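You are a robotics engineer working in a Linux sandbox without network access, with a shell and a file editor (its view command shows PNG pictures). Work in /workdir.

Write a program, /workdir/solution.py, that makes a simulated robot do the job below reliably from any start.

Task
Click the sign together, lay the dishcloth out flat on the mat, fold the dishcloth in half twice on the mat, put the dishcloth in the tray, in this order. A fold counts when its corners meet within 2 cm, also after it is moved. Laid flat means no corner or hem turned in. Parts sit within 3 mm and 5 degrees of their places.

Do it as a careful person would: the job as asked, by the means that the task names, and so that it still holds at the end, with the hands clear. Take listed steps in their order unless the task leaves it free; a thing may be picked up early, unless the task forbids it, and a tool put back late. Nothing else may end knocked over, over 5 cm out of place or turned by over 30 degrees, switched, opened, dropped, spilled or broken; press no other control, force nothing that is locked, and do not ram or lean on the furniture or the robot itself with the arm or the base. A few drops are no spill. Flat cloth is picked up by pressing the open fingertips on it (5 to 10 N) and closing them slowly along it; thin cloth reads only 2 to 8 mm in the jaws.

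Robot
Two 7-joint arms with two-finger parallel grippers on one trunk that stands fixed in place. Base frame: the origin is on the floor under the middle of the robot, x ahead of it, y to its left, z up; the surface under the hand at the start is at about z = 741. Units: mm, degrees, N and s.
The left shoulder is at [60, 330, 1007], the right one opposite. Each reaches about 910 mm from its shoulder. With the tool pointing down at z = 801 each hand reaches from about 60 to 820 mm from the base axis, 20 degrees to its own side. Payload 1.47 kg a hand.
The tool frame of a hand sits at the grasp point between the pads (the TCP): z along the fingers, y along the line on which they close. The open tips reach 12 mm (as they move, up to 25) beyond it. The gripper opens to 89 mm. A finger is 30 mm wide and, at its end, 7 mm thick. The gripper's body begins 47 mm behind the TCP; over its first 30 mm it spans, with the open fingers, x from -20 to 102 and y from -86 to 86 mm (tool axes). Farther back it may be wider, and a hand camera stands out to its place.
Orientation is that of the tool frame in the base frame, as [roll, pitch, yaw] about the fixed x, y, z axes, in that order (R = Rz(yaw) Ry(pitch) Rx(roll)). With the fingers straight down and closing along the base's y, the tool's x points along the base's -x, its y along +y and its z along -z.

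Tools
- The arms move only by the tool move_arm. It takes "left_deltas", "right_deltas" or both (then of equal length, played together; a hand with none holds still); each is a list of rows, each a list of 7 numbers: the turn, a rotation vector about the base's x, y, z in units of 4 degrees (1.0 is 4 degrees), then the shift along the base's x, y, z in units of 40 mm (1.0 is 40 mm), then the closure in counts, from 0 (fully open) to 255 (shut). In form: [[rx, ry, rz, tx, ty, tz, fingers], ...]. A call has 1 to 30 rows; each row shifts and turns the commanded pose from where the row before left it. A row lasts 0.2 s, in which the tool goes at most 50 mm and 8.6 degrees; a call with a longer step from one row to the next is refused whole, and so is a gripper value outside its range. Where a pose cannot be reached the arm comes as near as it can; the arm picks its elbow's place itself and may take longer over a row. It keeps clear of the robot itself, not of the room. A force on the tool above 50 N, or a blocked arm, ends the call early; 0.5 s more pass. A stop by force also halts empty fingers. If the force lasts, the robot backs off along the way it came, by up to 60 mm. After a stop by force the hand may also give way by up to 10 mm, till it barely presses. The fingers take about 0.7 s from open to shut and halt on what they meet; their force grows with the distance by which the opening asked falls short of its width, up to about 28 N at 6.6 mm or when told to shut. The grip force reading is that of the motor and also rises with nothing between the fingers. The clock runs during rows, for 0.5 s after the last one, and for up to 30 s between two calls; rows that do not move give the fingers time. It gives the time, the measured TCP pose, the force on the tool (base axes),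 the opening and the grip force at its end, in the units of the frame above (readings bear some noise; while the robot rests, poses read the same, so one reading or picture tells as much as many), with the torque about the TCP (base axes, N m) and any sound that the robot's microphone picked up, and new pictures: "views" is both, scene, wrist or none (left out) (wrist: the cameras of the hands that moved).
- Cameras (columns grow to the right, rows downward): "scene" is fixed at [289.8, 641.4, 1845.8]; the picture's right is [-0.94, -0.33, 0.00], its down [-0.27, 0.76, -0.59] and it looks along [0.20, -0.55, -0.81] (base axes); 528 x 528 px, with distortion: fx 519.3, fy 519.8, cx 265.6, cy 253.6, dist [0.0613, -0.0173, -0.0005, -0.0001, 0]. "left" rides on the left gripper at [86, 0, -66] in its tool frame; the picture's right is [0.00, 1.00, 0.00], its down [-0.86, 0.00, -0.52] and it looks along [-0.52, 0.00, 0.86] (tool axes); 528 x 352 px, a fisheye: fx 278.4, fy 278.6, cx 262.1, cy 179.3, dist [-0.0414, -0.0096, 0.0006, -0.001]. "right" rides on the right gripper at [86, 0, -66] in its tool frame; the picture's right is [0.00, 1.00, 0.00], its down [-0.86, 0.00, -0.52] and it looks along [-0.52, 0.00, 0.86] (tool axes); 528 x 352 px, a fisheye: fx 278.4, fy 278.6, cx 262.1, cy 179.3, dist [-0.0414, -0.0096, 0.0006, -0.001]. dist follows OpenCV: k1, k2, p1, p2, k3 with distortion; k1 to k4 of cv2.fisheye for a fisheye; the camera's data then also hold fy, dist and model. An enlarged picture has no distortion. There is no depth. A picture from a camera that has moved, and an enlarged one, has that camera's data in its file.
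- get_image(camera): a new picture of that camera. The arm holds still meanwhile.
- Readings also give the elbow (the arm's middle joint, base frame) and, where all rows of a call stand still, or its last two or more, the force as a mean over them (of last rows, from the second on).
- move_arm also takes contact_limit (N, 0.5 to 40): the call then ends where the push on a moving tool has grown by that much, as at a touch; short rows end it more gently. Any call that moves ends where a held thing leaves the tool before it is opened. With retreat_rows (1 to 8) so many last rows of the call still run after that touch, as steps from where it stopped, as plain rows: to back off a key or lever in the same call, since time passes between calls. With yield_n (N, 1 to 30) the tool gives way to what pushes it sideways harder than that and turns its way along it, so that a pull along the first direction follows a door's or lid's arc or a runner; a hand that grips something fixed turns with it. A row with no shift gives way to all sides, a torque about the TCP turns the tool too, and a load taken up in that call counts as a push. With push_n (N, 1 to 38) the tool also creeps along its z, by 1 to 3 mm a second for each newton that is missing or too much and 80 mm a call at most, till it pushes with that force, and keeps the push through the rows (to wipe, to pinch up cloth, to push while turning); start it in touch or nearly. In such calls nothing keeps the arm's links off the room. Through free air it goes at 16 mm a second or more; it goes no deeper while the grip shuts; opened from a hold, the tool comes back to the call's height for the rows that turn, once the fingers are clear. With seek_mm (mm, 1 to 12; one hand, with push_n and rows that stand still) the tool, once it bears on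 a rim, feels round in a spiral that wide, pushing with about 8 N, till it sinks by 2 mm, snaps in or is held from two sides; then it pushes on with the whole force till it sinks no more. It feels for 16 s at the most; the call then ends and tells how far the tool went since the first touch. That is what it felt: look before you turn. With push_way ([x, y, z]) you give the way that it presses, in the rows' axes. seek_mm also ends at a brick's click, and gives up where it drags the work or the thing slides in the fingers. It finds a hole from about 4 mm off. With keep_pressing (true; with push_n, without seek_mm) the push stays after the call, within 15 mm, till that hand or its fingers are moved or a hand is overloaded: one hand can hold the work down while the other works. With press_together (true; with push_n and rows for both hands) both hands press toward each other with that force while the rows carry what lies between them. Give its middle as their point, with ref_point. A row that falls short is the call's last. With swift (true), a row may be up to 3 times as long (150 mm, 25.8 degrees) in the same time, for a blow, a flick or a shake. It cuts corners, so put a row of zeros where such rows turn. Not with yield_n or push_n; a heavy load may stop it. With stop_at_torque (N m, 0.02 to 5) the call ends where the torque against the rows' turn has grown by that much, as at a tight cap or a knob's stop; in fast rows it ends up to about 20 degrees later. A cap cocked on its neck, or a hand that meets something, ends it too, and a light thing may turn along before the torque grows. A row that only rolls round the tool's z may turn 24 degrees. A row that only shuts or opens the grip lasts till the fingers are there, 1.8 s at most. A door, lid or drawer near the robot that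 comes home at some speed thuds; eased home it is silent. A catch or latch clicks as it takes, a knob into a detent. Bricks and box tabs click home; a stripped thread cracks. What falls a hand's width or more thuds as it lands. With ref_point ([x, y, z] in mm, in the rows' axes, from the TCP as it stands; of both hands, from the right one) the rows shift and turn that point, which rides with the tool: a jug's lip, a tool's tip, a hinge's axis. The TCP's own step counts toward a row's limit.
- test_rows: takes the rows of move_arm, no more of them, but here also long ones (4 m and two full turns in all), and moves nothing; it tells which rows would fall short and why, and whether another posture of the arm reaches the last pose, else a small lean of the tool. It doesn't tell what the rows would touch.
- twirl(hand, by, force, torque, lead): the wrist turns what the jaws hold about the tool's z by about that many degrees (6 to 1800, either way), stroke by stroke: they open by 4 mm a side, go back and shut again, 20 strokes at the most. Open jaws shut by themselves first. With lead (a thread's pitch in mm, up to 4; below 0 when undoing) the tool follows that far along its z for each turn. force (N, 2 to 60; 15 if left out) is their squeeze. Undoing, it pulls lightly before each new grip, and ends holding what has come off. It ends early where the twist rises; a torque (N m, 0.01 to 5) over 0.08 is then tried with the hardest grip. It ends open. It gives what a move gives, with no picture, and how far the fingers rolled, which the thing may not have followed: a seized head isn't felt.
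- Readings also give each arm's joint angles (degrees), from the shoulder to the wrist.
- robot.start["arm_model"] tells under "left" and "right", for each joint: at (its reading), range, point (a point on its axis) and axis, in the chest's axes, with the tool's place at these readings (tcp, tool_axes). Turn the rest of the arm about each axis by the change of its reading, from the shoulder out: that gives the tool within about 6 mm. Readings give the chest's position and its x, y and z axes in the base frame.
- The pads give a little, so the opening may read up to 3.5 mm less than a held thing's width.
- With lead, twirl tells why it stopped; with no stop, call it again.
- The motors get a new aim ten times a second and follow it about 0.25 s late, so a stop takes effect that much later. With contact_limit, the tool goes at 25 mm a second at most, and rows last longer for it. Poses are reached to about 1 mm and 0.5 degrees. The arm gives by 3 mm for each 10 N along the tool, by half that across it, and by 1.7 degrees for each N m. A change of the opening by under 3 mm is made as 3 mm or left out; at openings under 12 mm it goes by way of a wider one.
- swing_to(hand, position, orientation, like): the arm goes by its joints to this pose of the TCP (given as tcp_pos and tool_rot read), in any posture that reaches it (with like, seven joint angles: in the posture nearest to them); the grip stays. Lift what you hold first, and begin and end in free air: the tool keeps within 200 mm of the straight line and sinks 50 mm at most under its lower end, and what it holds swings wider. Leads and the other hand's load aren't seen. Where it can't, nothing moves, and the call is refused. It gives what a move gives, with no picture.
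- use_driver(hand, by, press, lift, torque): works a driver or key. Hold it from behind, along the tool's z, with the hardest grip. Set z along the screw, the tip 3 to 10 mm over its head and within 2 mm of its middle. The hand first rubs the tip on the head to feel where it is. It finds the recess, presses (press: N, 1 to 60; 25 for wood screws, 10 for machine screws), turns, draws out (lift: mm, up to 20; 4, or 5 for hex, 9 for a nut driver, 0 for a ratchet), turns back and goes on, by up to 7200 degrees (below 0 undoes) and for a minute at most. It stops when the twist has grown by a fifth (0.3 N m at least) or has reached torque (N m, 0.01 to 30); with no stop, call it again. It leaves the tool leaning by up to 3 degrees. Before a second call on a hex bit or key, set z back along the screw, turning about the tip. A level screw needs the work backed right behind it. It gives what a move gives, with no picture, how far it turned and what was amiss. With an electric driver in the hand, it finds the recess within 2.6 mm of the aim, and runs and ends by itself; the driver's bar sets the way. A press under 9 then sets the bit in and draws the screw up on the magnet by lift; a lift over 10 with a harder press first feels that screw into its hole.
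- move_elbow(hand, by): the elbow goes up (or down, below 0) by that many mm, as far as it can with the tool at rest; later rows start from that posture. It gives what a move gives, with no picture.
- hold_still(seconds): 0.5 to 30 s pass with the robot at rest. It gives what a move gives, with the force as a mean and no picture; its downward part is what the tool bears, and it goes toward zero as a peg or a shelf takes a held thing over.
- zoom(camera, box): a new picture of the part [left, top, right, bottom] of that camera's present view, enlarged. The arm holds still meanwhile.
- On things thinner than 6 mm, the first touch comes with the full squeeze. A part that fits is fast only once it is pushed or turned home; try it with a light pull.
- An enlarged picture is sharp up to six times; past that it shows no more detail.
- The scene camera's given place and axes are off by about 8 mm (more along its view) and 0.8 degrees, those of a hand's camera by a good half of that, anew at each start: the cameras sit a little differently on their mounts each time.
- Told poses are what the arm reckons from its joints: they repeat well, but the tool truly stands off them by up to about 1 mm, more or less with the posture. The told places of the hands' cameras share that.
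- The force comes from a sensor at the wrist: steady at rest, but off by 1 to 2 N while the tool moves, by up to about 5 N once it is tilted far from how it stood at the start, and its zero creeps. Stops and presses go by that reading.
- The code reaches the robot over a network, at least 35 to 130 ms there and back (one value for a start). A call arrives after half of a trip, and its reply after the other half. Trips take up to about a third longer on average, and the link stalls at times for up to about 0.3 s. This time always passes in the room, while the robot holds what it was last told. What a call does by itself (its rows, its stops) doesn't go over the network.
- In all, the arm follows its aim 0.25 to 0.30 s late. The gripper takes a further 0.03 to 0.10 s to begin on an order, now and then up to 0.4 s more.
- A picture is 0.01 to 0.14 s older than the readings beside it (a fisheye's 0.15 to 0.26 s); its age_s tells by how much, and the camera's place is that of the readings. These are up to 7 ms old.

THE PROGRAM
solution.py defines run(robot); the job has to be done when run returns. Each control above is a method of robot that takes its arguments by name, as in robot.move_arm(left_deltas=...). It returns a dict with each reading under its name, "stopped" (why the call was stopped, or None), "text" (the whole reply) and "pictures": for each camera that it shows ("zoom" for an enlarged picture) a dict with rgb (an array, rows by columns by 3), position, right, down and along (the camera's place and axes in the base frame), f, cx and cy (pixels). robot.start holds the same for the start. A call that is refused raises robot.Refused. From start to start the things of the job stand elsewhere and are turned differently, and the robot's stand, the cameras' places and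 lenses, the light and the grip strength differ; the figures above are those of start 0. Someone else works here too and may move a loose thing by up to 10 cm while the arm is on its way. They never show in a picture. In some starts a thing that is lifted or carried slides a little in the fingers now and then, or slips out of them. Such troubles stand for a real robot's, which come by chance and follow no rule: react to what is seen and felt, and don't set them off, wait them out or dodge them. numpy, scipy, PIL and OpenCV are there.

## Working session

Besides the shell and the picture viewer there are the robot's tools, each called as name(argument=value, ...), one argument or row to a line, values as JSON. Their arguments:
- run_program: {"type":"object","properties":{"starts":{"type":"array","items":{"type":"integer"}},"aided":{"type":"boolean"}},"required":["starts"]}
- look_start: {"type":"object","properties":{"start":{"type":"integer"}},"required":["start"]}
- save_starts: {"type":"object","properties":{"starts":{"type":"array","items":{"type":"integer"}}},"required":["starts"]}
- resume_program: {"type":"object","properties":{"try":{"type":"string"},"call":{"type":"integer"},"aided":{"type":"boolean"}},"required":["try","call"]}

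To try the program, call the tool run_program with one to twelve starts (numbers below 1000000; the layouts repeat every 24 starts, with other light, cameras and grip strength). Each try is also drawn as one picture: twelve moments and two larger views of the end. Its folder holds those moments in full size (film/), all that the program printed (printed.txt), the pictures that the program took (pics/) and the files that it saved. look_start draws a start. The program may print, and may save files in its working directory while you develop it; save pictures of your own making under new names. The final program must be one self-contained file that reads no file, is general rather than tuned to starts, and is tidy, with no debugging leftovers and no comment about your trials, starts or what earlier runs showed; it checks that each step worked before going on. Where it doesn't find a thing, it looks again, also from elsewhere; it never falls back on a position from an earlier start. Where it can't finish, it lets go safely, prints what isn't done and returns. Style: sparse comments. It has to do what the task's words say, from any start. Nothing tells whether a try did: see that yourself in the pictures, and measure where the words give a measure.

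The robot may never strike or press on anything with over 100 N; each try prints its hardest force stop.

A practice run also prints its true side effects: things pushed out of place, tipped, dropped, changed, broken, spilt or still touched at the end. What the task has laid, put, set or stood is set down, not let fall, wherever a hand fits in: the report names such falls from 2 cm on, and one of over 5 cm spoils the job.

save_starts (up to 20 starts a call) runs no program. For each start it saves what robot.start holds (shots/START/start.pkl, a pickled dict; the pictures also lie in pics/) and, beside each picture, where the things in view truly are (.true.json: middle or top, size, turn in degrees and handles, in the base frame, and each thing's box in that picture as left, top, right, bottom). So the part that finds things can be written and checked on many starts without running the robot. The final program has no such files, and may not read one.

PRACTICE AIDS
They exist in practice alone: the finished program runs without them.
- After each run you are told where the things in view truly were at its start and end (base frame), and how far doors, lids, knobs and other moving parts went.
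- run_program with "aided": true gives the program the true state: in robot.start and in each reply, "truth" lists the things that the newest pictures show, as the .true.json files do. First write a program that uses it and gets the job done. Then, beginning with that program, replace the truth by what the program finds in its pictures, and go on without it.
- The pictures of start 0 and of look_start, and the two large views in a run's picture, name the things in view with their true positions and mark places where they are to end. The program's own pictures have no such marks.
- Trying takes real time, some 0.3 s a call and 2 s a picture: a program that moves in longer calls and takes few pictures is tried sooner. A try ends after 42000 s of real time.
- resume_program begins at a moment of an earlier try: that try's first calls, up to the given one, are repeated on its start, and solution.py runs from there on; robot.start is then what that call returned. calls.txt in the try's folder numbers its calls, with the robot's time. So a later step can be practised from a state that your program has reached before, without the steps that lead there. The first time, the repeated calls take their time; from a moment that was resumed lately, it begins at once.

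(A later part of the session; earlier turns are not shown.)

View /workdir/tmp/a.png

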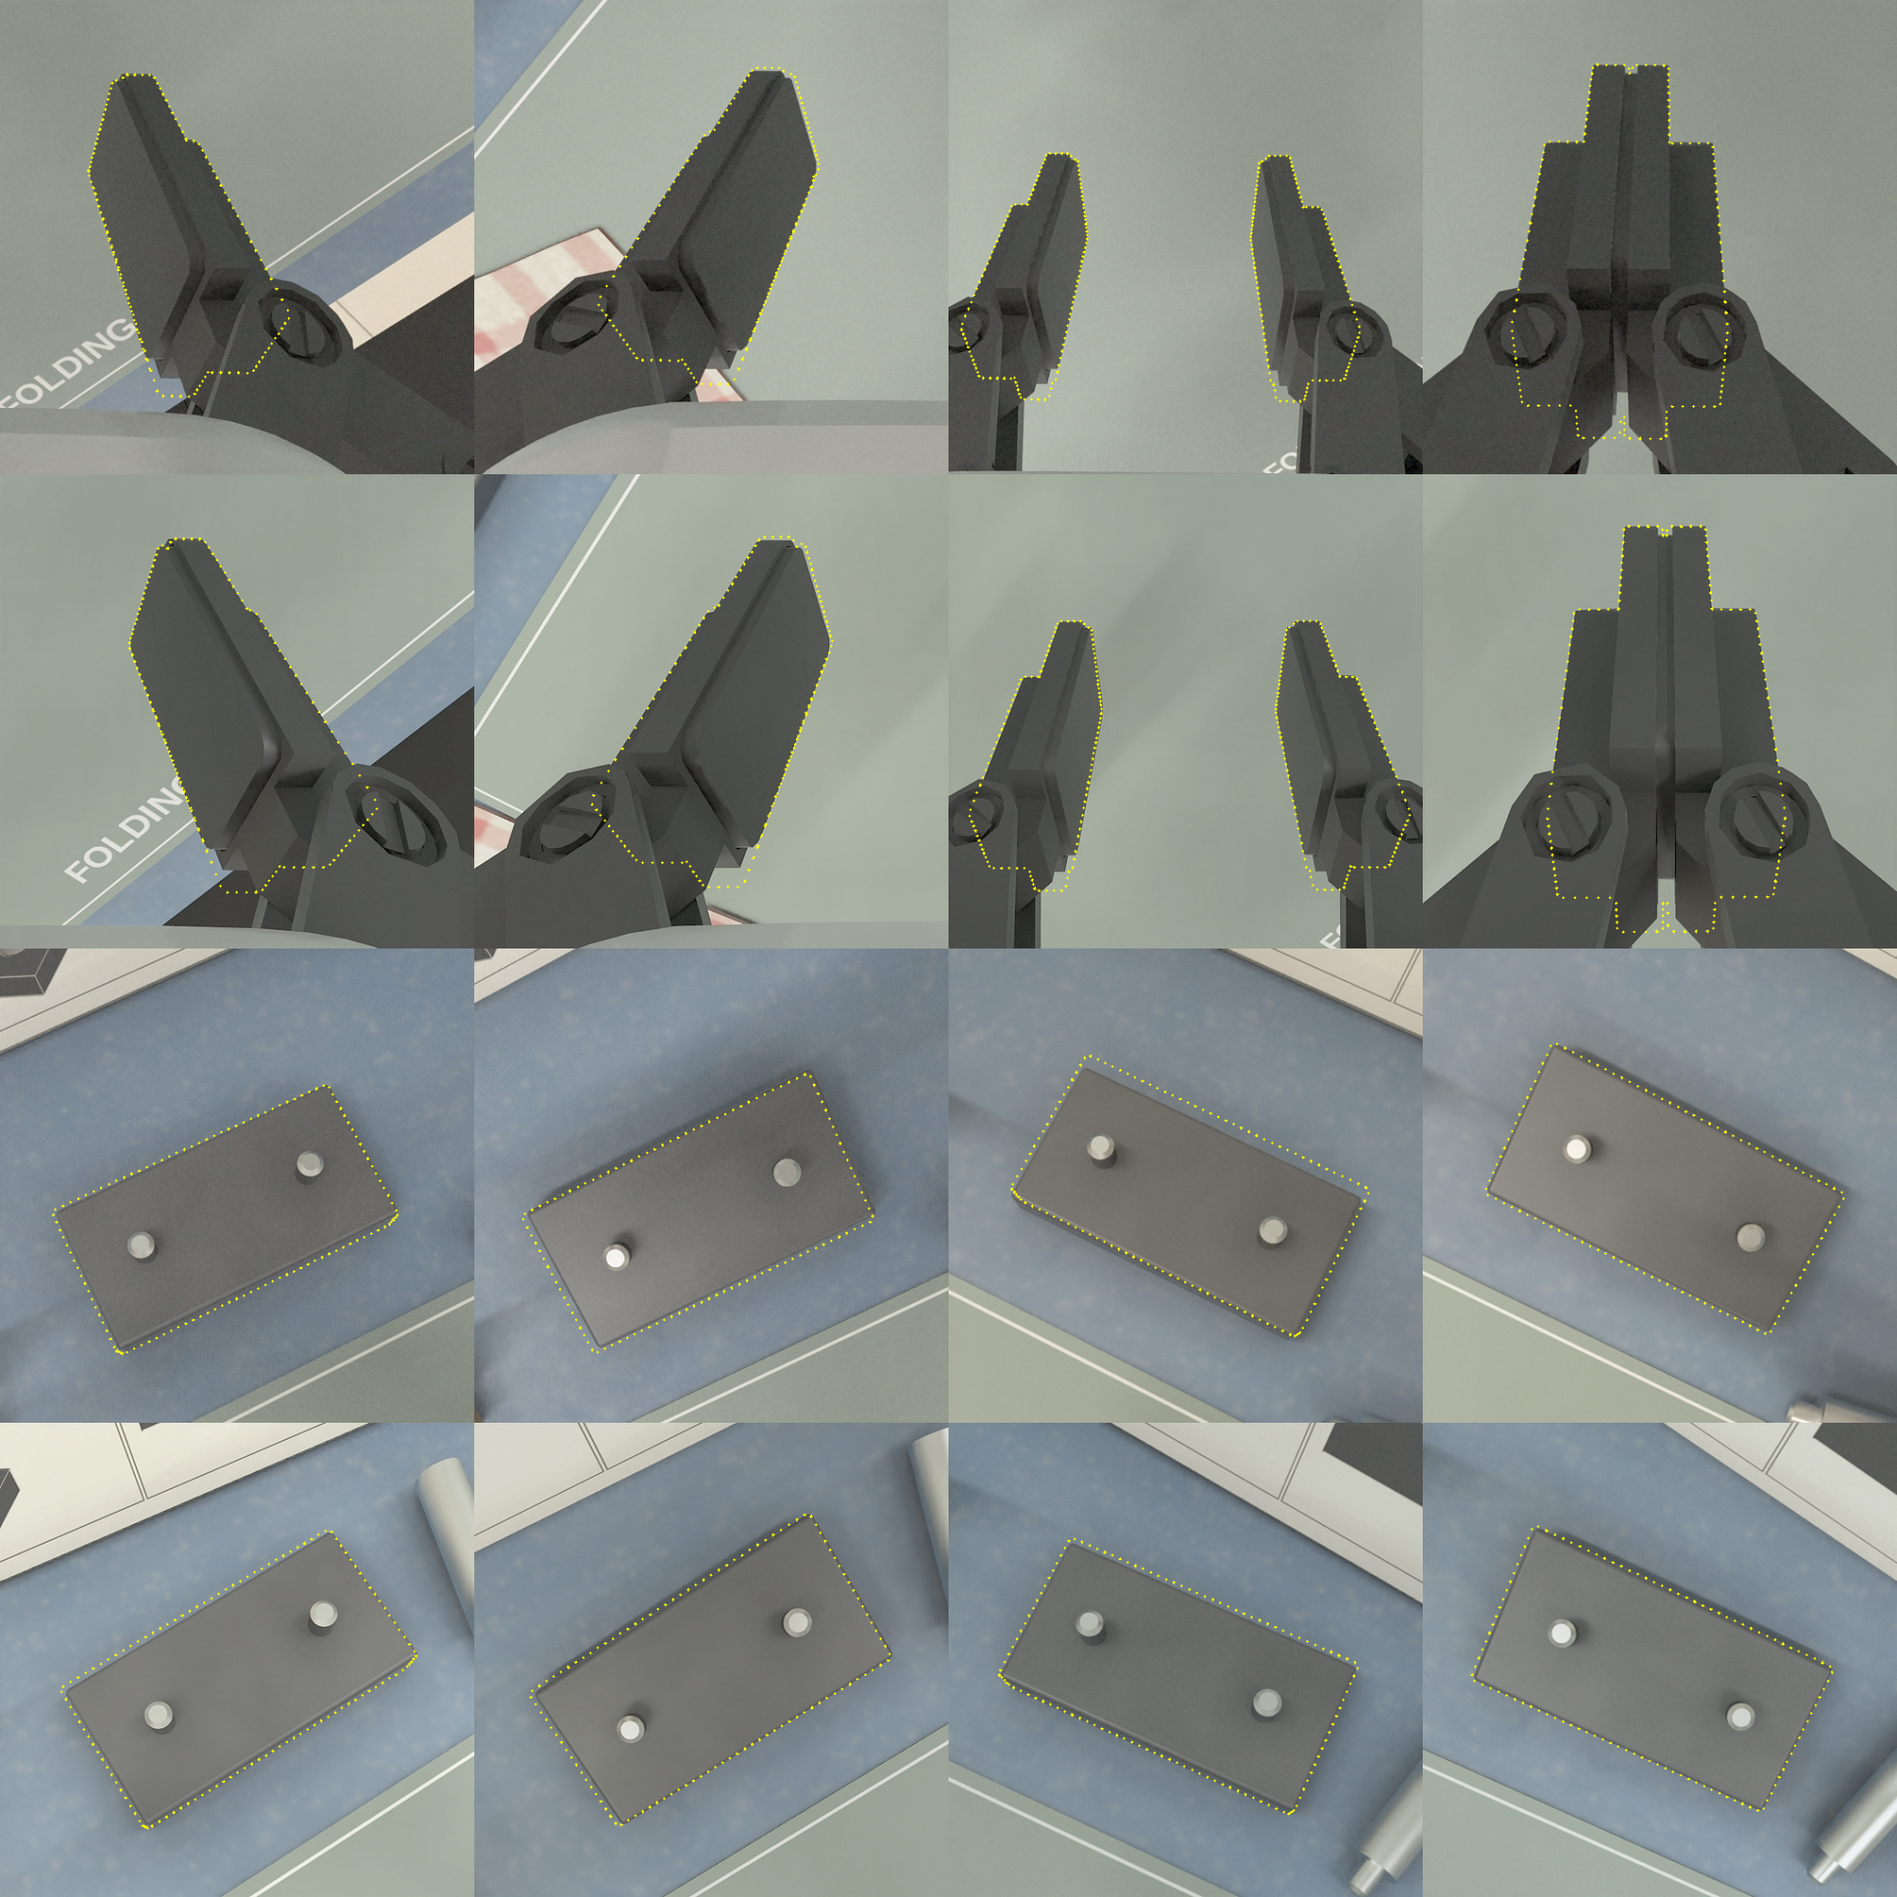

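```bash
cd /workdir; ls; ls src dev tmp | head -150; wc -l src/*; cat src/a_core.py
```

```text
dev
lastz.sh
lastz2.sh
mk.sh
pics
runs
shots
solution.py
src
start0
tmp
dev:
base.py
cfgs.txt
e1.py
e10.py
e11.py
e12.py
e13.py
e14.py
e15.py
e16.py
e17.py
e18.py
e19.py
e2.py
e20.py
e21.py
e22.py
e23.py
e24.py
e25.py
e26.py
e27.py
e28.py
e29.py
e3.py
e30.py
e31.py
e32.py
e33.py
e34.py
e35.py
e4.py
e5.py
e6.py
e7.py
e8.py
e9.py
patch1.py

src:
a_core.py
b_view.py
c_fit.py
dbg.py

tmp:
a.png
b.png
ba.pkl
ba.py
lib.py
mont.py
scenes0.png
scenes1.png
scenes2.png
scenes3.png
summ.py
t.py
  344 src/a_core.py
   69 src/b_view.py
  123 src/c_fit.py
   30 src/dbg.py
  566 total
"""Click the price sign together, then lay out, fold twice and put away the dishcloth."""
import itertools

import cv2
import numpy as np
from scipy.optimize import least_squares
from scipy.spatial.transform import Rotation

X, Y, Z = np.eye(3)
TABLE = 740.0
MAT = 741.0


class Failed(Exception):
    """A step did not work."""


# ---------------------------------------------------------------- geometry

def unit(v):
    v = np.asarray(v, float)
    return v / np.linalg.norm(v, axis=-1, keepdims=True)


def norm(v):
    return np.linalg.norm(v, axis=-1)


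def sin(deg):
    return np.sin(np.radians(deg))


def cos(deg):
    return np.cos(np.radians(deg))


def wrap(deg, period=360):
    return (deg + period / 2) % period - period / 2


def heading(deg):
    return np.array([cos(deg), sin(deg), 0.0])


def bearing(v):
    return np.degrees(np.arctan2(v[1], v[0]))


def at(p, z):
    return np.array([p[0], p[1], z], float)


def turn(axis, deg):
    return Rotation.from_rotvec(unit(axis) * np.radians(deg)).as_matrix()


def turn_between(R0, R1):
    return Rotation.from_matrix(R1 @ R0.T).as_rotvec(degrees=True)


def tool(azimuth, tilt=0.0, roll=0.0):
    """Fingers down, camera side toward the azimuth; a positive tilt points them to that side."""
    return turn(Z, azimuth) @ turn(Y, -tilt) @ turn(X, roll) @ np.diag([1.0, -1.0, -1.0])


def tip(width):
    """How far the fingertips reach beyond the TCP at this opening."""
    return 12 + 13 * np.sqrt(max(0.0, 1 - (width / 89) ** 2))


def ramp(n):
    return np.arange(1, n + 1) / n


def polyline(points, step):
    points = np.array(points, float)
    s = np.r_[0, np.cumsum(norm(np.diff(points, axis=0)))]
    marks = ramp(int(np.ceil(s[-1] / step))) * s[-1]
    return np.stack([np.interp(marks, s, column) for column in points.T], 1)


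class Box:
    def __init__(self, centre, R, size):
        self.centre, self.R, self.half = np.array(centre, float), R, np.array(size, float) / 2

    def distance(self, points):
        d = np.abs((points - self.centre) @ self.R) - self.half
        return norm(np.maximum(d, 0)) + np.minimum(d.max(-1), 0)


def balls_in(low, high, radius):
    """Spheres (x, y, z, r) that line the inside of a box."""
    low, high = np.array(low) + radius, np.array(high) - radius
    axes = [np.linspace(a, b, 1 + int(np.ceil(abs(b - a) / (1.6 * radius) - 1e-6))) for a, b in zip(low, high)]
    return np.array([(*p, radius) for p in itertools.product(*axes)])


def hand_shape(width):
    w, t = width / 2, tip(width)
    linkage = [(x, w + y, t - z, 10) for x in (-4, 4) for y, z in ((10, 46), (22, 55), (34, 64), (42 - w / 5, 68 + w / 4))]
    finger = np.vstack([balls_in((-15, w, t - 14), (15, w + 7, t), 3.5),
                        balls_in((-15, w, t - 44), (15, w + 14, t - 13), 7), linkage])
    body = np.vstack([balls_in((-24, -51, -75), (24, 51, -46), 12),
                      balls_in((-36, -52, -175), (36, 52, -70), 26),
                      balls_in((-54, -18, -122), (-30, 18, -80), 12),
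                      balls_in((76, -20, -102), (110, 20, -60), 14),
                      [(45, 0, -115, 12), (65, 0, -103, 12), (0, 0, -200, 44), (0, 0, -245, 48)]])
    return np.vstack([finger, finger * [1, -1, 1, 1], body])


# ---------------------------------------------------------------- kinematics

class Chain:
    """Batched kinematics of one arm, from the model that the robot tells."""

    def __init__(self, start, side):
        model = start["arm_model"][side]
        origin, axes = np.array(start["chest position"]), np.array(start["chest axes"])
        self.zero, self.limits = np.array(model["at"]), np.array(model["range"])
        self.points = np.array(model["point"]) @ axes + origin
        self.axes = unit(np.array(model["axis"]) @ axes)
        self.tcp = np.array(model["tcp"]) @ axes + origin
        self.frame = Rotation.from_matrix((np.array(model["tool_axes"]) @ axes).T).as_matrix()
        self.skew = np.array([np.cross(np.eye(3), a) for a in self.axes])
        self.shoulder = self.points[0]

    def forward(self, q):
        d = np.radians(q - self.zero)[..., None, None]
        turns = np.eye(3) + np.sin(d) * self.skew + (1 - np.cos(d)) * (self.skew @ self.skew)
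        R, t = np.tile(np.eye(3), (len(q), 1, 1)), np.zeros((len(q), 3))
        points, axes = np.empty((2, len(q), 7, 3))
        for i in range(7):
            points[:, i], axes[:, i] = R @ self.points[i] + t, R @ self.axes[i]
            R = R @ turns[:, i]
            t = points[:, i] - R @ self.points[i]
        return R @ self.tcp + t, R @ self.frame, points, axes

    def linearise(self, q, p, R):
        p0, R0, points, axes = self.forward(q)
        error = np.c_[p - p0, 200 * Rotation.from_matrix(R @ R0.swapaxes(1, 2)).as_rotvec()]
        return error, np.concatenate([np.cross(axes, p0[:, None] - points), 200 * axes], 2)

    def solve(self, p, R, q, relax=30):
        """Joint angles and a strain figure (above 10: out of reach) for each pose, starting from q."""
        weight = np.array([0, 0, 60, 0, 20, 0, 3.0])
        for i in range(relax + 12):
            error, Jt = self.linearise(q, p, R)
            error *= np.minimum(1, 120 / (norm(error) + 1e-9))[:, None]
            pull = weight * (i < relax)
            step = np.linalg.solve(Jt @ Jt.swapaxes(1, 2) + np.diag(pull + 40),
                                   Jt @ error[..., None] - (pull * np.radians(q))[..., None])[..., 0]
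            q = np.clip(q + np.clip(np.degrees(step), -20, 20), self.limits[:, 0] + 3, self.limits[:, 1] - 3)
        error, Jt = self.linearise(q, p, R)
        margin = np.minimum(q - self.limits[:, 0], self.limits[:, 1] - q)
        agility = np.linalg.svd(Jt, compute_uv=False)[:, -1]
        strain = ((q[:, 2] / 50) ** 2 + (q[:, 4] / 70) ** 2 + (q[:, 6] / 170) ** 2
                  + (np.maximum(0, 25 - margin) ** 2).sum(1) / 80
                  + (np.maximum(0, 50 - q[:, 3]) / 9) ** 2 + (np.maximum(0, 50 - agility) / 18) ** 2)
        return q, strain + np.where(norm(error) > 1, 100 + norm(error), 0)

    def postures(self, p, R):
        """The most relaxed posture, elbow up, for each pose."""
        p, R = np.reshape(p, (-1, 3)), np.reshape(R, (-1, 3, 3))
        out = p - 240 * R[:, :, 2] - self.shoulder
        base = np.degrees(np.arctan2(out[:, 1], out[:, 0])) * self.axes[0, 2].round()
        seeds = np.array([(0, 10, 0, 105, q5, q6, q7) for q5, q6 in ((0, 60), (0, -40), (50, 40), (-50, 40))
                          for q7 in (-110, 0, 110)], float)
        q = np.tile(seeds, (len(p), 1))
        q[:, 0] = np.repeat(base, len(seeds))
        q, strain = self.solve(np.repeat(p, len(seeds), 0), np.repeat(R, len(seeds), 0), q)
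        best = strain.reshape(len(p), -1).argmin(1) + np.arange(len(p)) * len(seeds)
        return q[best], strain[best]

    def links(self, q):
        """Spheres along the forearm and wrist."""
        points = self.forward(q)[2]
        t = np.linspace(0, 1, 7)[:, None]
        centres = points[:, 3, None] * (1 - t) + points[:, 4, None] * t
        return np.concatenate([centres, np.full((len(q), 7, 1), 50.0)], 2)


# ---------------------------------------------------------------- motion

class Rig:
    """The robot with its latest readings and what is known to stand around it."""

    def __init__(self, robot):
        self.robot, self.reading, self.obstacles = robot, robot.start, {}
        self.left, self.right = self.hands = Hand(self, "left"), Hand(self, "right")

    def call(self, control, **arguments):
        try:
            reply = getattr(self.robot, control)(**arguments)
        except self.robot.Refused as why:
            raise Failed(f"{control} was refused: {why}") from None
        if "left_tcp_pos" in reply:
            self.reading = reply
        return reply

    def play(self, tracks, **options):
        """Runs (position, orientation, opening) rows for each hand; None keeps a value. Returns why it stopped."""
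        for first in range(0, len(next(iter(tracks.values()))), 30):
            before = {hand: (hand.aim_p, hand.aim_R) for hand in tracks}
            rows = {hand.side + "_deltas": [hand.row(*pose) for pose in track[first:first + 30]]
                    for hand, track in tracks.items()}
            try:
                stopped = self.call("move_arm", views="none", **rows, **options)["stopped"]
            except Failed:
                for hand, aim in before.items():
                    hand.aim_p, hand.aim_R = aim
                raise
            for hand in tracks:
                if stopped or "push_n" in options or "yield_n" in options or norm(hand.p - hand.aim_p) > 15:
                    hand.aim_p = hand.p
                if stopped and norm(turn_between(hand.R, hand.aim_R)) > 1.5:
                    hand.aim_R = hand.R
            if stopped:
                return stopped
        return None

    def clearance(self, balls, ignore=(), floor=True):
        """Least gap between each set of spheres and the room."""
        gap = balls[..., 2] - TABLE if floor else np.full(balls.shape[:-1], 999.0)
        for name, boxes in self.obstacles.items():
            if name not in ignore:
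                for box in boxes:
                    gap = np.minimum(gap, box.distance(balls[..., :3]))
        return (gap - balls[..., 3]).min(-1)


class Hand:
    def __init__(self, rig, side):
        self.rig, self.side = rig, side
        self.sign = 1 if side == "left" else -1
        self.chain = Chain(rig.robot.start, side)
        self.aim_p, self.aim_R = self.p, self.R
        self.opening = 0.0 if self.read("finger_force") > 10 else float(self.width)
        self.load = np.zeros((0, 4))
        self.eye = Eye(self)

    def read(self, name):
        return np.array(self.rig.reading[f"{self.side}_{name}"], float)

    p = property(lambda self: self.read("tcp_pos"))
    R = property(lambda self: Rotation.from_euler("xyz", self.read("tool_rot"), degrees=True).as_matrix())
    q = property(lambda self: self.read("joint angles"))
    width = property(lambda self: self.read("gripper_width"))
    force = property(lambda self: self.read("ft_force"))
    torque = property(lambda self: self.read("wrist_torque"))
    other = property(lambda self: self.rig.right if self.sign > 0 else self.rig.left)

    def outward(self, p):
        return bearing(p - self.chain.shoulder)

    def row(self, p, R, opening):
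        p = self.aim_p if p is None else np.array(p, float)
        R = self.aim_R if R is None else R
        self.opening = self.opening if opening is None else float(opening)
        row = [*turn_between(self.aim_R, R) / 4, *(p - self.aim_p) / 40, np.clip(255 * (1 - self.opening / 89), 0, 255)]
        self.aim_p, self.aim_R = p, R
        return [float(v) for v in row]

    def play(self, track, **options):
        return self.rig.play({self: track}, **options)

    def line(self, p=None, R=None, opening=None, step=25.0, rows=None):
        p = self.aim_p if p is None else np.array(p, float)
        spin = np.zeros(3) if R is None else turn_between(self.aim_R, R)
        rows = rows or int(max(1, np.ceil(norm(p - self.aim_p) / step), np.ceil(norm(spin) / 6)))
        return [(self.aim_p + (p - self.aim_p) * t,
                 Rotation.from_rotvec(spin * t, degrees=True).as_matrix() @ self.aim_R, opening) for t in ramp(rows)]

    def move(self, p=None, R=None, opening=None, step=25.0, rest=0):
        """A straight move through free air, which has to arrive."""
        track = self.line(p, R, opening, step)
        stopped = self.play(track + [(None, None, None)] * rest)
        if stopped or norm(self.p - track[-1][0]) > 6 or norm(turn_between(self.R, track[-1][1])) > 4:
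            raise Failed(f"the {self.side} hand did not arrive: {stopped or 'out of reach'}")

    def grip(self, opening):
        self.play([(None, None, opening)] + [(None, None, None)] * (2 if opening == 0 else 0))

    def shape(self, p, R, opening):
        balls = np.vstack([hand_shape(opening), self.load])
        centres = np.einsum("nij,kj->nki", np.reshape(R, (-1, 3, 3)), balls[:, :3]) + np.reshape(p, (-1, 1, 3))
        return np.concatenate([centres, np.broadcast_to(balls[:, 3:], (*centres.shape[:2], 1))], 2)

    def body(self, q, opening):
        p, R = self.chain.forward(q)[:2]
        return np.concatenate([self.shape(p, R, opening), self.chain.links(q)], 1)

    def room(self, q, opening, ignore=()):
        """Least gap to the room and to the other arm in each posture."""
        mine = self.body(q, opening)
        theirs = self.other.body(self.other.q[None], self.other.width)[0]
        large, theirs = mine[:, mine[0, :, 3] > 10], theirs[theirs[:, 3] > 10]
        apart = norm(large[:, :, None, :3] - theirs[:, :3]) - large[:, :, None, 3] - theirs[:, 3]
        return np.minimum(self.rig.clearance(mine, ignore), apart.min((1, 2)) - 25)

    def route(self, goal):
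        """Postures from here to the goal that keep clear, raising the arm where needed."""
        start, best = self.q, None
        ends = self.room(np.array([start, goal]), self.width).min()
        for lift, fold in ((0, 0), (12, 0), (20, 15), (32, 20), (45, 35)):
            up = np.array([0, -lift, 0, fold, 0, 0, 0.0])
            via = [start, goal] if lift == 0 else [start, *np.clip([start + up, goal + up], *(self.chain.limits + [6, -6]).T), goal]
            gap = self.room(polyline(via, 4), self.width).min()
            if best is None or gap > best[0]:
                best = gap, via
            if gap > min(30, ends - 2):
                break
        if best[0] < min(6, ends - 2):
            raise Failed(f"no clear way for the {self.side} arm")
        return best[1]

    def swing(self, q):
        """Goes to a posture along the joints' straight line, in parts that the robot takes as given."""
        start = self.q
        p = self.chain.forward(start + (q - start) * np.linspace(0, 1, 13)[:, None])[0]
        bulge = norm(p - np.linspace(p[0], p[-1], 13)).max()
        if bulge > 120 or p[:, 2].min() < min(p[0, 2], p[-1, 2]) - 30:
            self.swing((start + q) / 2)
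            return self.swing(q)
        p, R = (v[0] for v in self.chain.forward(q[None])[:2])
        stopped = self.rig.call("swing_to", hand=self.side, position=p.tolist(), like=q.tolist(),
                                orientation=Rotation.from_matrix(R).as_euler("xyz", degrees=True).tolist())["stopped"]
        self.aim_p, self.aim_R = (self.p, self.R) if stopped else (p, R)
        if stopped:
            raise Failed(f"the {self.side} arm was stopped: {stopped}")

    def go(self, p, R, q=None):
        if q is None:
            (q,), (strain,) = self.chain.postures(p, R)
            if strain > 100:
                raise Failed(f"the {self.side} arm cannot reach {np.round(p)}")
        if np.abs(q - self.q).max() < 12 and self.room(polyline([self.q, q + 1e-3], 3), self.width).min() > 10:
            return self.move(p, R)
        for posture in self.route(q)[1:]:
            self.swing(posture)

    def park(self):
        p = np.array([330, self.sign * 600, 1010.0])
        if norm(self.p - p) > 20:
            self.go(p, tool(self.outward(p)))
```

```bash
cd /workdir; cat src/b_view.py src/c_fit.py src/dbg.py; cat tmp/lib.py; cat mk.sh
```

```text
# ---------------------------------------------------------------- cameras

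class View:
    """A hand camera's picture; the mount is a turn and a shift that correct the told camera, in tool axes."""

    def __init__(self, picture, p, R, width, mount=np.zeros(6)):
        self.picture, self.p, self.R, self.width = picture, p, R, float(width)
        self.rgb = picture["rgb"].astype(np.float32)
        self.size = np.array(self.rgb.shape[1::-1])
        self.focal = np.array([picture["f"], picture.get("fy", picture["f"])])
        self.middle = np.array([picture["cx"], picture["cy"]])
        self.fisheye = picture["dist"] if picture.get("model") == "fisheye" else None
        self.mounted(mount)

    def mounted(self, mount):
        twist = Rotation.from_rotvec(self.R @ mount[3:], degrees=True).as_matrix()
        self.origin = self.picture["position"] + self.R @ mount[:3]
        self.axes = np.array([self.picture[k] for k in ("right", "down", "along")]) @ twist.T
        return self

    def project(self, points):
        q = (points - self.origin) @ self.axes.T
        if self.fisheye is None:
            return q[..., :2] / np.maximum(q[..., 2:], 1) * self.focal + self.middle
        r = norm(q[..., :2])[..., None] + 1e-9
        angle = np.minimum(np.arctan2(r, q[..., 2:]), 1.4)
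        return q[..., :2] / r * angle * np.polyval([*self.fisheye[::-1], 1], angle ** 2) * self.focal + self.middle

    def rays(self, pixels):
        q = (np.asarray(pixels, float) - self.middle) / self.focal
        if self.fisheye is None:
            return unit(np.concatenate([q, np.ones_like(q[..., :1])], -1)) @ self.axes
        angle = r = norm(q)[..., None] + 1e-9
        for _ in range(6):
            angle = r / np.polyval([*self.fisheye[::-1], 1], angle ** 2)
        return np.concatenate([q / r * np.sin(angle), np.cos(angle)], -1) @ self.axes

    def onto(self, pixels, z):
        rays = self.rays(pixels)
        return self.origin + rays * (z - self.origin[2]) / np.minimum(rays[..., 2:], -1e-3)


class Eye:
    def __init__(self, hand):
        self.hand, self.mount = hand, np.zeros(6)
        start = hand.rig.robot.start
        first = start["pictures"].get(hand.side) or hand.rig.call("get_image", camera=hand.side)["pictures"][hand.side]
        self.lens = View(first, hand.p, hand.R, hand.width)
        self.place = hand.R.T @ (first["position"] - hand.p)
        self.axis = hand.R.T @ first["along"]

    def view(self, picture):
        return View(picture, self.hand.p, self.hand.R, self.hand.width, self.mount)

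    def wide(self):
        return self.view(self.hand.rig.call("get_image", camera=self.hand.side)["pictures"][self.hand.side])

    def zoom(self, point, size):
        """An enlarged picture about this many millimetres across."""
        hand, lens = self.hand, self.lens.mounted(self.mount)
        point = lens.p + lens.R @ hand.R.T @ (point - hand.p)
        half = np.clip(np.arctan(size / 2 / norm(point - lens.origin)) * lens.focal[0], 30, lens.size[1] / 2 - 1)
        middle = np.clip(lens.project(point), half, lens.size - half)
        box = [int(v) for v in (*(middle - half), *(middle + half))]
        return self.view(hand.rig.call("zoom", camera=hand.side, box=box)["pictures"]["zoom"])

    def pose(self, point, R, distance, pitch=0.0):
        """Where the TCP has to be to see the point at this distance, so many degrees above the picture's middle."""
        return point - R @ (turn(Y, pitch) @ self.axis * distance + self.place)
# ---------------------------------------------------------------- outlines

def block(x, y, z):
    return np.array(list(itertools.product(x, y, z)), float)


def barrel(rings, x=0.0):
    """A convex body of revolution about z, from (radius, height) pairs."""
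    return np.array([(x + r * cos(a), r * sin(a), z) for r, z in rings for a in range(0, 360, 15)])


def fingers(width):
    w, t = width / 2, tip(width)
    plate = block((-15, 15), (w + 1.7, w + 7), (t - 40, t))
    back = block((-11, 11), (w + 7, w + 14), (t - 40, t - 13))
    pad = block((-14, 14), (w, w + 1.7), (t - 38, t - 0.5))
    return [piece * (1, side, 1) for piece in (plate, back, pad) for side in (1, -1)]


def knuckles(width):
    w, t = width / 2, tip(width)
    piece = np.vstack([block((-17, 17), (w - 1, w + 20), (t - 50, t - 33)), block((-17, 17), (w + 30, w + 60), (t - 80, t - 66)),
                       block((-17, 17), (max(w - 16, 0),), (t - 80,))])
    return [piece, piece * (1, -1, 1)]


def placed(pieces, p, R):
    return [piece @ R.T + p for piece in pieces]


def stencil(view, pieces, margin=0.0):
    """The pixels that convex pieces cover, grown by a margin in pixels."""
    mask = np.zeros(view.rgb.shape[:2], np.uint8)
    for piece in pieces:
        hull = cv2.convexHull(np.clip(view.project(piece) * 8, -30000, 30000).round().astype(np.int32))
        cv2.fillConvexPoly(mask, hull, 1, shift=3)
    return cv2.distanceTransform(1 - mask, cv2.DIST_L2, 3) <= margin


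def own_hand(view, margin):
    return stencil(view, placed(fingers(view.width) + knuckles(view.width), view.p, view.R), margin)


def sample(image, pixels):
    pixels = np.asarray(pixels, np.float32)
    flat = pixels.reshape(len(pixels), -1, 2)
    values = cv2.remap(image.astype(np.float32), flat, None, cv2.INTER_LINEAR, borderMode=cv2.BORDER_REPLICATE)
    return values.reshape(pixels.shape[:-1] + image.shape[2:])


def outline(view, pieces, hidden, spacing):
    """Points on the visible outline of convex pieces, and the outward normals in the picture."""
    flat = [view.project(piece).astype(np.float32) for piece in pieces]
    orders = [cv2.convexHull(corners, returnPoints=False)[:, 0] for corners in flat]
    points, normals = [], []
    for i, (piece, order) in enumerate(zip(pieces, orders)):
        for a, b in zip(order, np.roll(order, -1)):
            n = int(norm(piece[b] - piece[a]) / spacing + 0.6)
            along = flat[i][b] - flat[i][a]
            if n == 0 or norm(along) < 1.5:
                continue
            for point in piece[a] + (piece[b] - piece[a]) * (ramp(n) - 0.5 / n)[:, None]:
                pixel = view.project(point)
                if (pixel < 3).any() or (pixel > view.size - 4).any() or hidden[int(pixel[1]), int(pixel[0])]:
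                    continue
                normal = unit([along[1], -along[0]])
                outside = tuple(map(float, pixel + 2 * normal))
                if all(j == i or cv2.pointPolygonTest(flat[j][orders[j]], outside, False) < 0 for j in range(len(pieces))):
                    points.append(point)
                    normals.append(normal)
    return np.reshape(points, (-1, 3)), np.reshape(normals, (-1, 2))


def edges(likeness, pixels, normals, reach):
    """Offset and height of the steepest fall in likeness along each normal."""
    t = np.arange(-int(reach) - 4, int(reach) + 5)
    across = normals[:, None, None, ::-1] * (1, -1) * np.array([-2, 0, 2])[:, None]
    profile = sample(likeness, pixels[:, None, None] + normals[:, None, None] * t[:, None, None] + across).mean(2)
    fall = (profile[:, :-6] + 2 * profile[:, 1:-5] + 2 * profile[:, 2:-4]
            - 2 * profile[:, 4:-2] - 2 * profile[:, 5:-1] - profile[:, 6:]) / 5
    t = t[3:-3]
    best = 1 + (fall * (1 - 0.3 * (t / t[-1]) ** 2))[:, 1:-1].argmax(1)
    a, b, c = (fall[np.arange(len(best)), best + k] for k in (-1, 0, 1))
    return t[best] + np.clip((a - c) / (2 * np.minimum(a - 2 * b + c, -1e-6)), -1, 1), b


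def fit(sights, p, R, freedom, reaches=(6, 4, 2, 1, 0.7), contrast=0.12, spacing=1.5):
    """Moves a model till its outline lies on the edges in the pictures.

    A sight is (view, likeness, hidden pixels, pieces); freedom is how far the model may be expected to shift and turn
    along its own axes. Returns the pose and the share of the outline that an edge confirms.
    """
    freedom, state, support = np.array(freedom, float), np.zeros(6), 0.0

    def pose(v):
        return p + R @ (v[:3] * freedom[:3]), R @ Rotation.from_rotvec(v[3:] * freedom[3:], degrees=True).as_matrix()

    for reach in reaches:
        p1, R1 = pose(state)
        found, heights = [], []
        for view, likeness, hidden, pieces in sights:
            points, normals = outline(view, placed(pieces, p1, R1), hidden, spacing)
            if len(points):
                scale = view.focal[0] / norm(points - view.origin)
                offsets, height = edges(likeness, view.project(points), normals, max(2, reach * scale.mean()))
                found.append((view, (points - p1) @ R1, view.project(points) + normals * offsets[:, None], normals / scale[:, None]))
                heights.append(height)
        if sum(map(len, heights)) < 12:
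            return p1, R1, 0.0
        heights = np.concatenate(heights)
        weights = np.clip(heights / contrast - 0.5, 0, 1)

        def misses(v):
            p2, R2 = pose(v)
            return np.concatenate([((view.project(local @ R2.T + p2) - target) * normal).sum(1) for view, local, target, normal in found])

        for _ in range(4):
            miss = misses(state)
            J = np.stack([(misses(state + 1e-3 * d) - miss) / 1e-3 for d in np.eye(6)], 1)
            weight = weights / (1 + (miss / (0.3 * reach)) ** 2) ** 2 / (0.6 * reach) ** 2
            state = state - np.linalg.solve(J.T @ (J * weight[:, None]) + np.eye(6), J.T @ (weight * miss) + state)
        support = np.mean((np.abs(misses(state)) < reach) & (heights > contrast))
    return *pose(state), support

# ======== development only
import pickle, time
np.set_printoptions(precision=2, suppress=True, linewidth=200)
LOG = []
_call = Rig.call
def _logged(self, control, **a):
    r = _call(self, control, **a); LOG.append(r); return r
Rig.call = _logged
def show(h, tag=''):
    r = h.rig.reading; s = h.side
    extra = ' / '.join(l for l in r['text'].split('\n') if l and not l.startswith(('left_', 'right_', 'chest', 'time', 'left joints', 'right joints')))
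    print(tag, '#%d' % len(LOG), 't', r['time'], s[0], r[s + '_tcp_pos'], r[s + '_tool_rot'], 'F', r[s + '_ft_force'], 'T', r[s + '_wrist_torque'], 'w', r[s + '_gripper_width'], 'q', np.round(r[s + '_joint angles']).astype(int).tolist(), extra)
def truth(rig, name, say=True):
    for r in LOG[::-1] + [rig.robot.start]:
        t = [t for t in r.get('truth') or [] if t['name'] == name]
        if t:
            if say: print('  T', name, [(k.get('centre', k.get('top')), k.get('yaw'), k.get('tilt'), k.get('foot_top_z')) for k in t])
            return t
def dzoom(h, P, size):
    p, R = h.p, h.R
    Q = np.array([[0, 1, 0], [-.8567, 0, -.5158], [-.5158, 0, .8567]]) @ (R.T @ (P - p) - [86, 0, -66])
    r = np.hypot(Q[0], Q[1]) + 1e-9; th = np.arctan2(r, Q[2]); d = th * (1 - .0414 * th ** 2)
    u = 278 * d * Q[:2] / r + [264, 176]; hw = min(174, size / 2 / norm(Q) * 278); u = np.clip(u, hw, [528 - hw, 352 - hw])
    return h.rig.call('zoom', camera=h.side, box=[int(u[0] - hw), int(u[1] - hw), int(u[0] + hw), int(u[1] + hw)])['pictures']['zoom']
def dlook(P, yaw, elev, dist):
    R = tool(yaw, 90 - elev + 31)
    return np.array(P) - R @ [-.5158, 0, .8567] * dist - R @ [86, 0, -66], R
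def nextcfg():
    L = open('/workdir/dev/cfgs.txt').read().strip().split('\n'); open('/workdir/dev/cfgs.txt', 'w').write('\n'.join(L[1:]) + '\n'); print('CFG', L[0]); return eval('dict(%s)' % L[0])
import glob,pickle
exec(''.join(open(f).read() for f in sorted(glob.glob('/workdir/src/[a-z]_*.py')))+open('/workdir/src/dbg.py').read())
class Fake:
    def __init__(s,n): s.start=pickle.load(open(f'/workdir/shots/{n}/start.pkl','rb'))
def survey(n):
    d=glob.glob(f'/workdir/runs/04[45]_start{n+24}/out.pkl')[0]; o=pickle.load(open(d,'rb'))
    T={}
    for t in o.pop('truth'): T.setdefault(t['name'],[]).append(t)
    return {k:View(*v) for k,v in o.items()},T
def save(name,ims,cols,W=1600):
    ims=[np.clip(i,0,255).astype(np.uint8) for i in ims]; ims=[cv2.cvtColor(i,cv2.COLOR_GRAY2RGB) if i.ndim==2 else i for i in ims]
    h=max(i.shape[0] for i in ims); w=max(i.shape[1] for i in ims); out=np.zeros((h*((len(ims)+cols-1)//cols),w*cols,3),np.uint8)
    for k,i in enumerate(ims): out[h*(k//cols):,w*(k%cols):][:i.shape[0],:i.shape[1]]=i
    if out.shape[1]>W: out=cv2.resize(out,(W,out.shape[0]*W//out.shape[1]),interpolation=cv2.INTER_AREA)
    cv2.imwrite('/workdir/tmp/'+name,out[...,::-1])
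def closeups(n):
    o=pickle.load(open(f'/workdir/runs/046_start{n}/out.pkl','rb')); return {k:View(*v) for k,v in o.items()}
def overlay(v,pieces,hidden=None,g=.6,sp=1.5):
    im=(255*(v.rgb/255)**g).astype(np.uint8).copy()
    pts,nr=outline(v,pieces,np.zeros(im.shape[:2],bool) if hidden is None else hidden,sp)
    for u in v.project(pts): cv2.circle(im,tuple((u*8).round().astype(int).tolist()),9,(255,255,0),-1,shift=3)
    return im
def dark(v): return -np.log(cv2.GaussianBlur(v.rgb[...,2],(0,0),.8)+12)
#!/bin/bash
cd /workdir; cat src/[a-z]_*.py src/dbg.py dev/$1.py > solution.py
```

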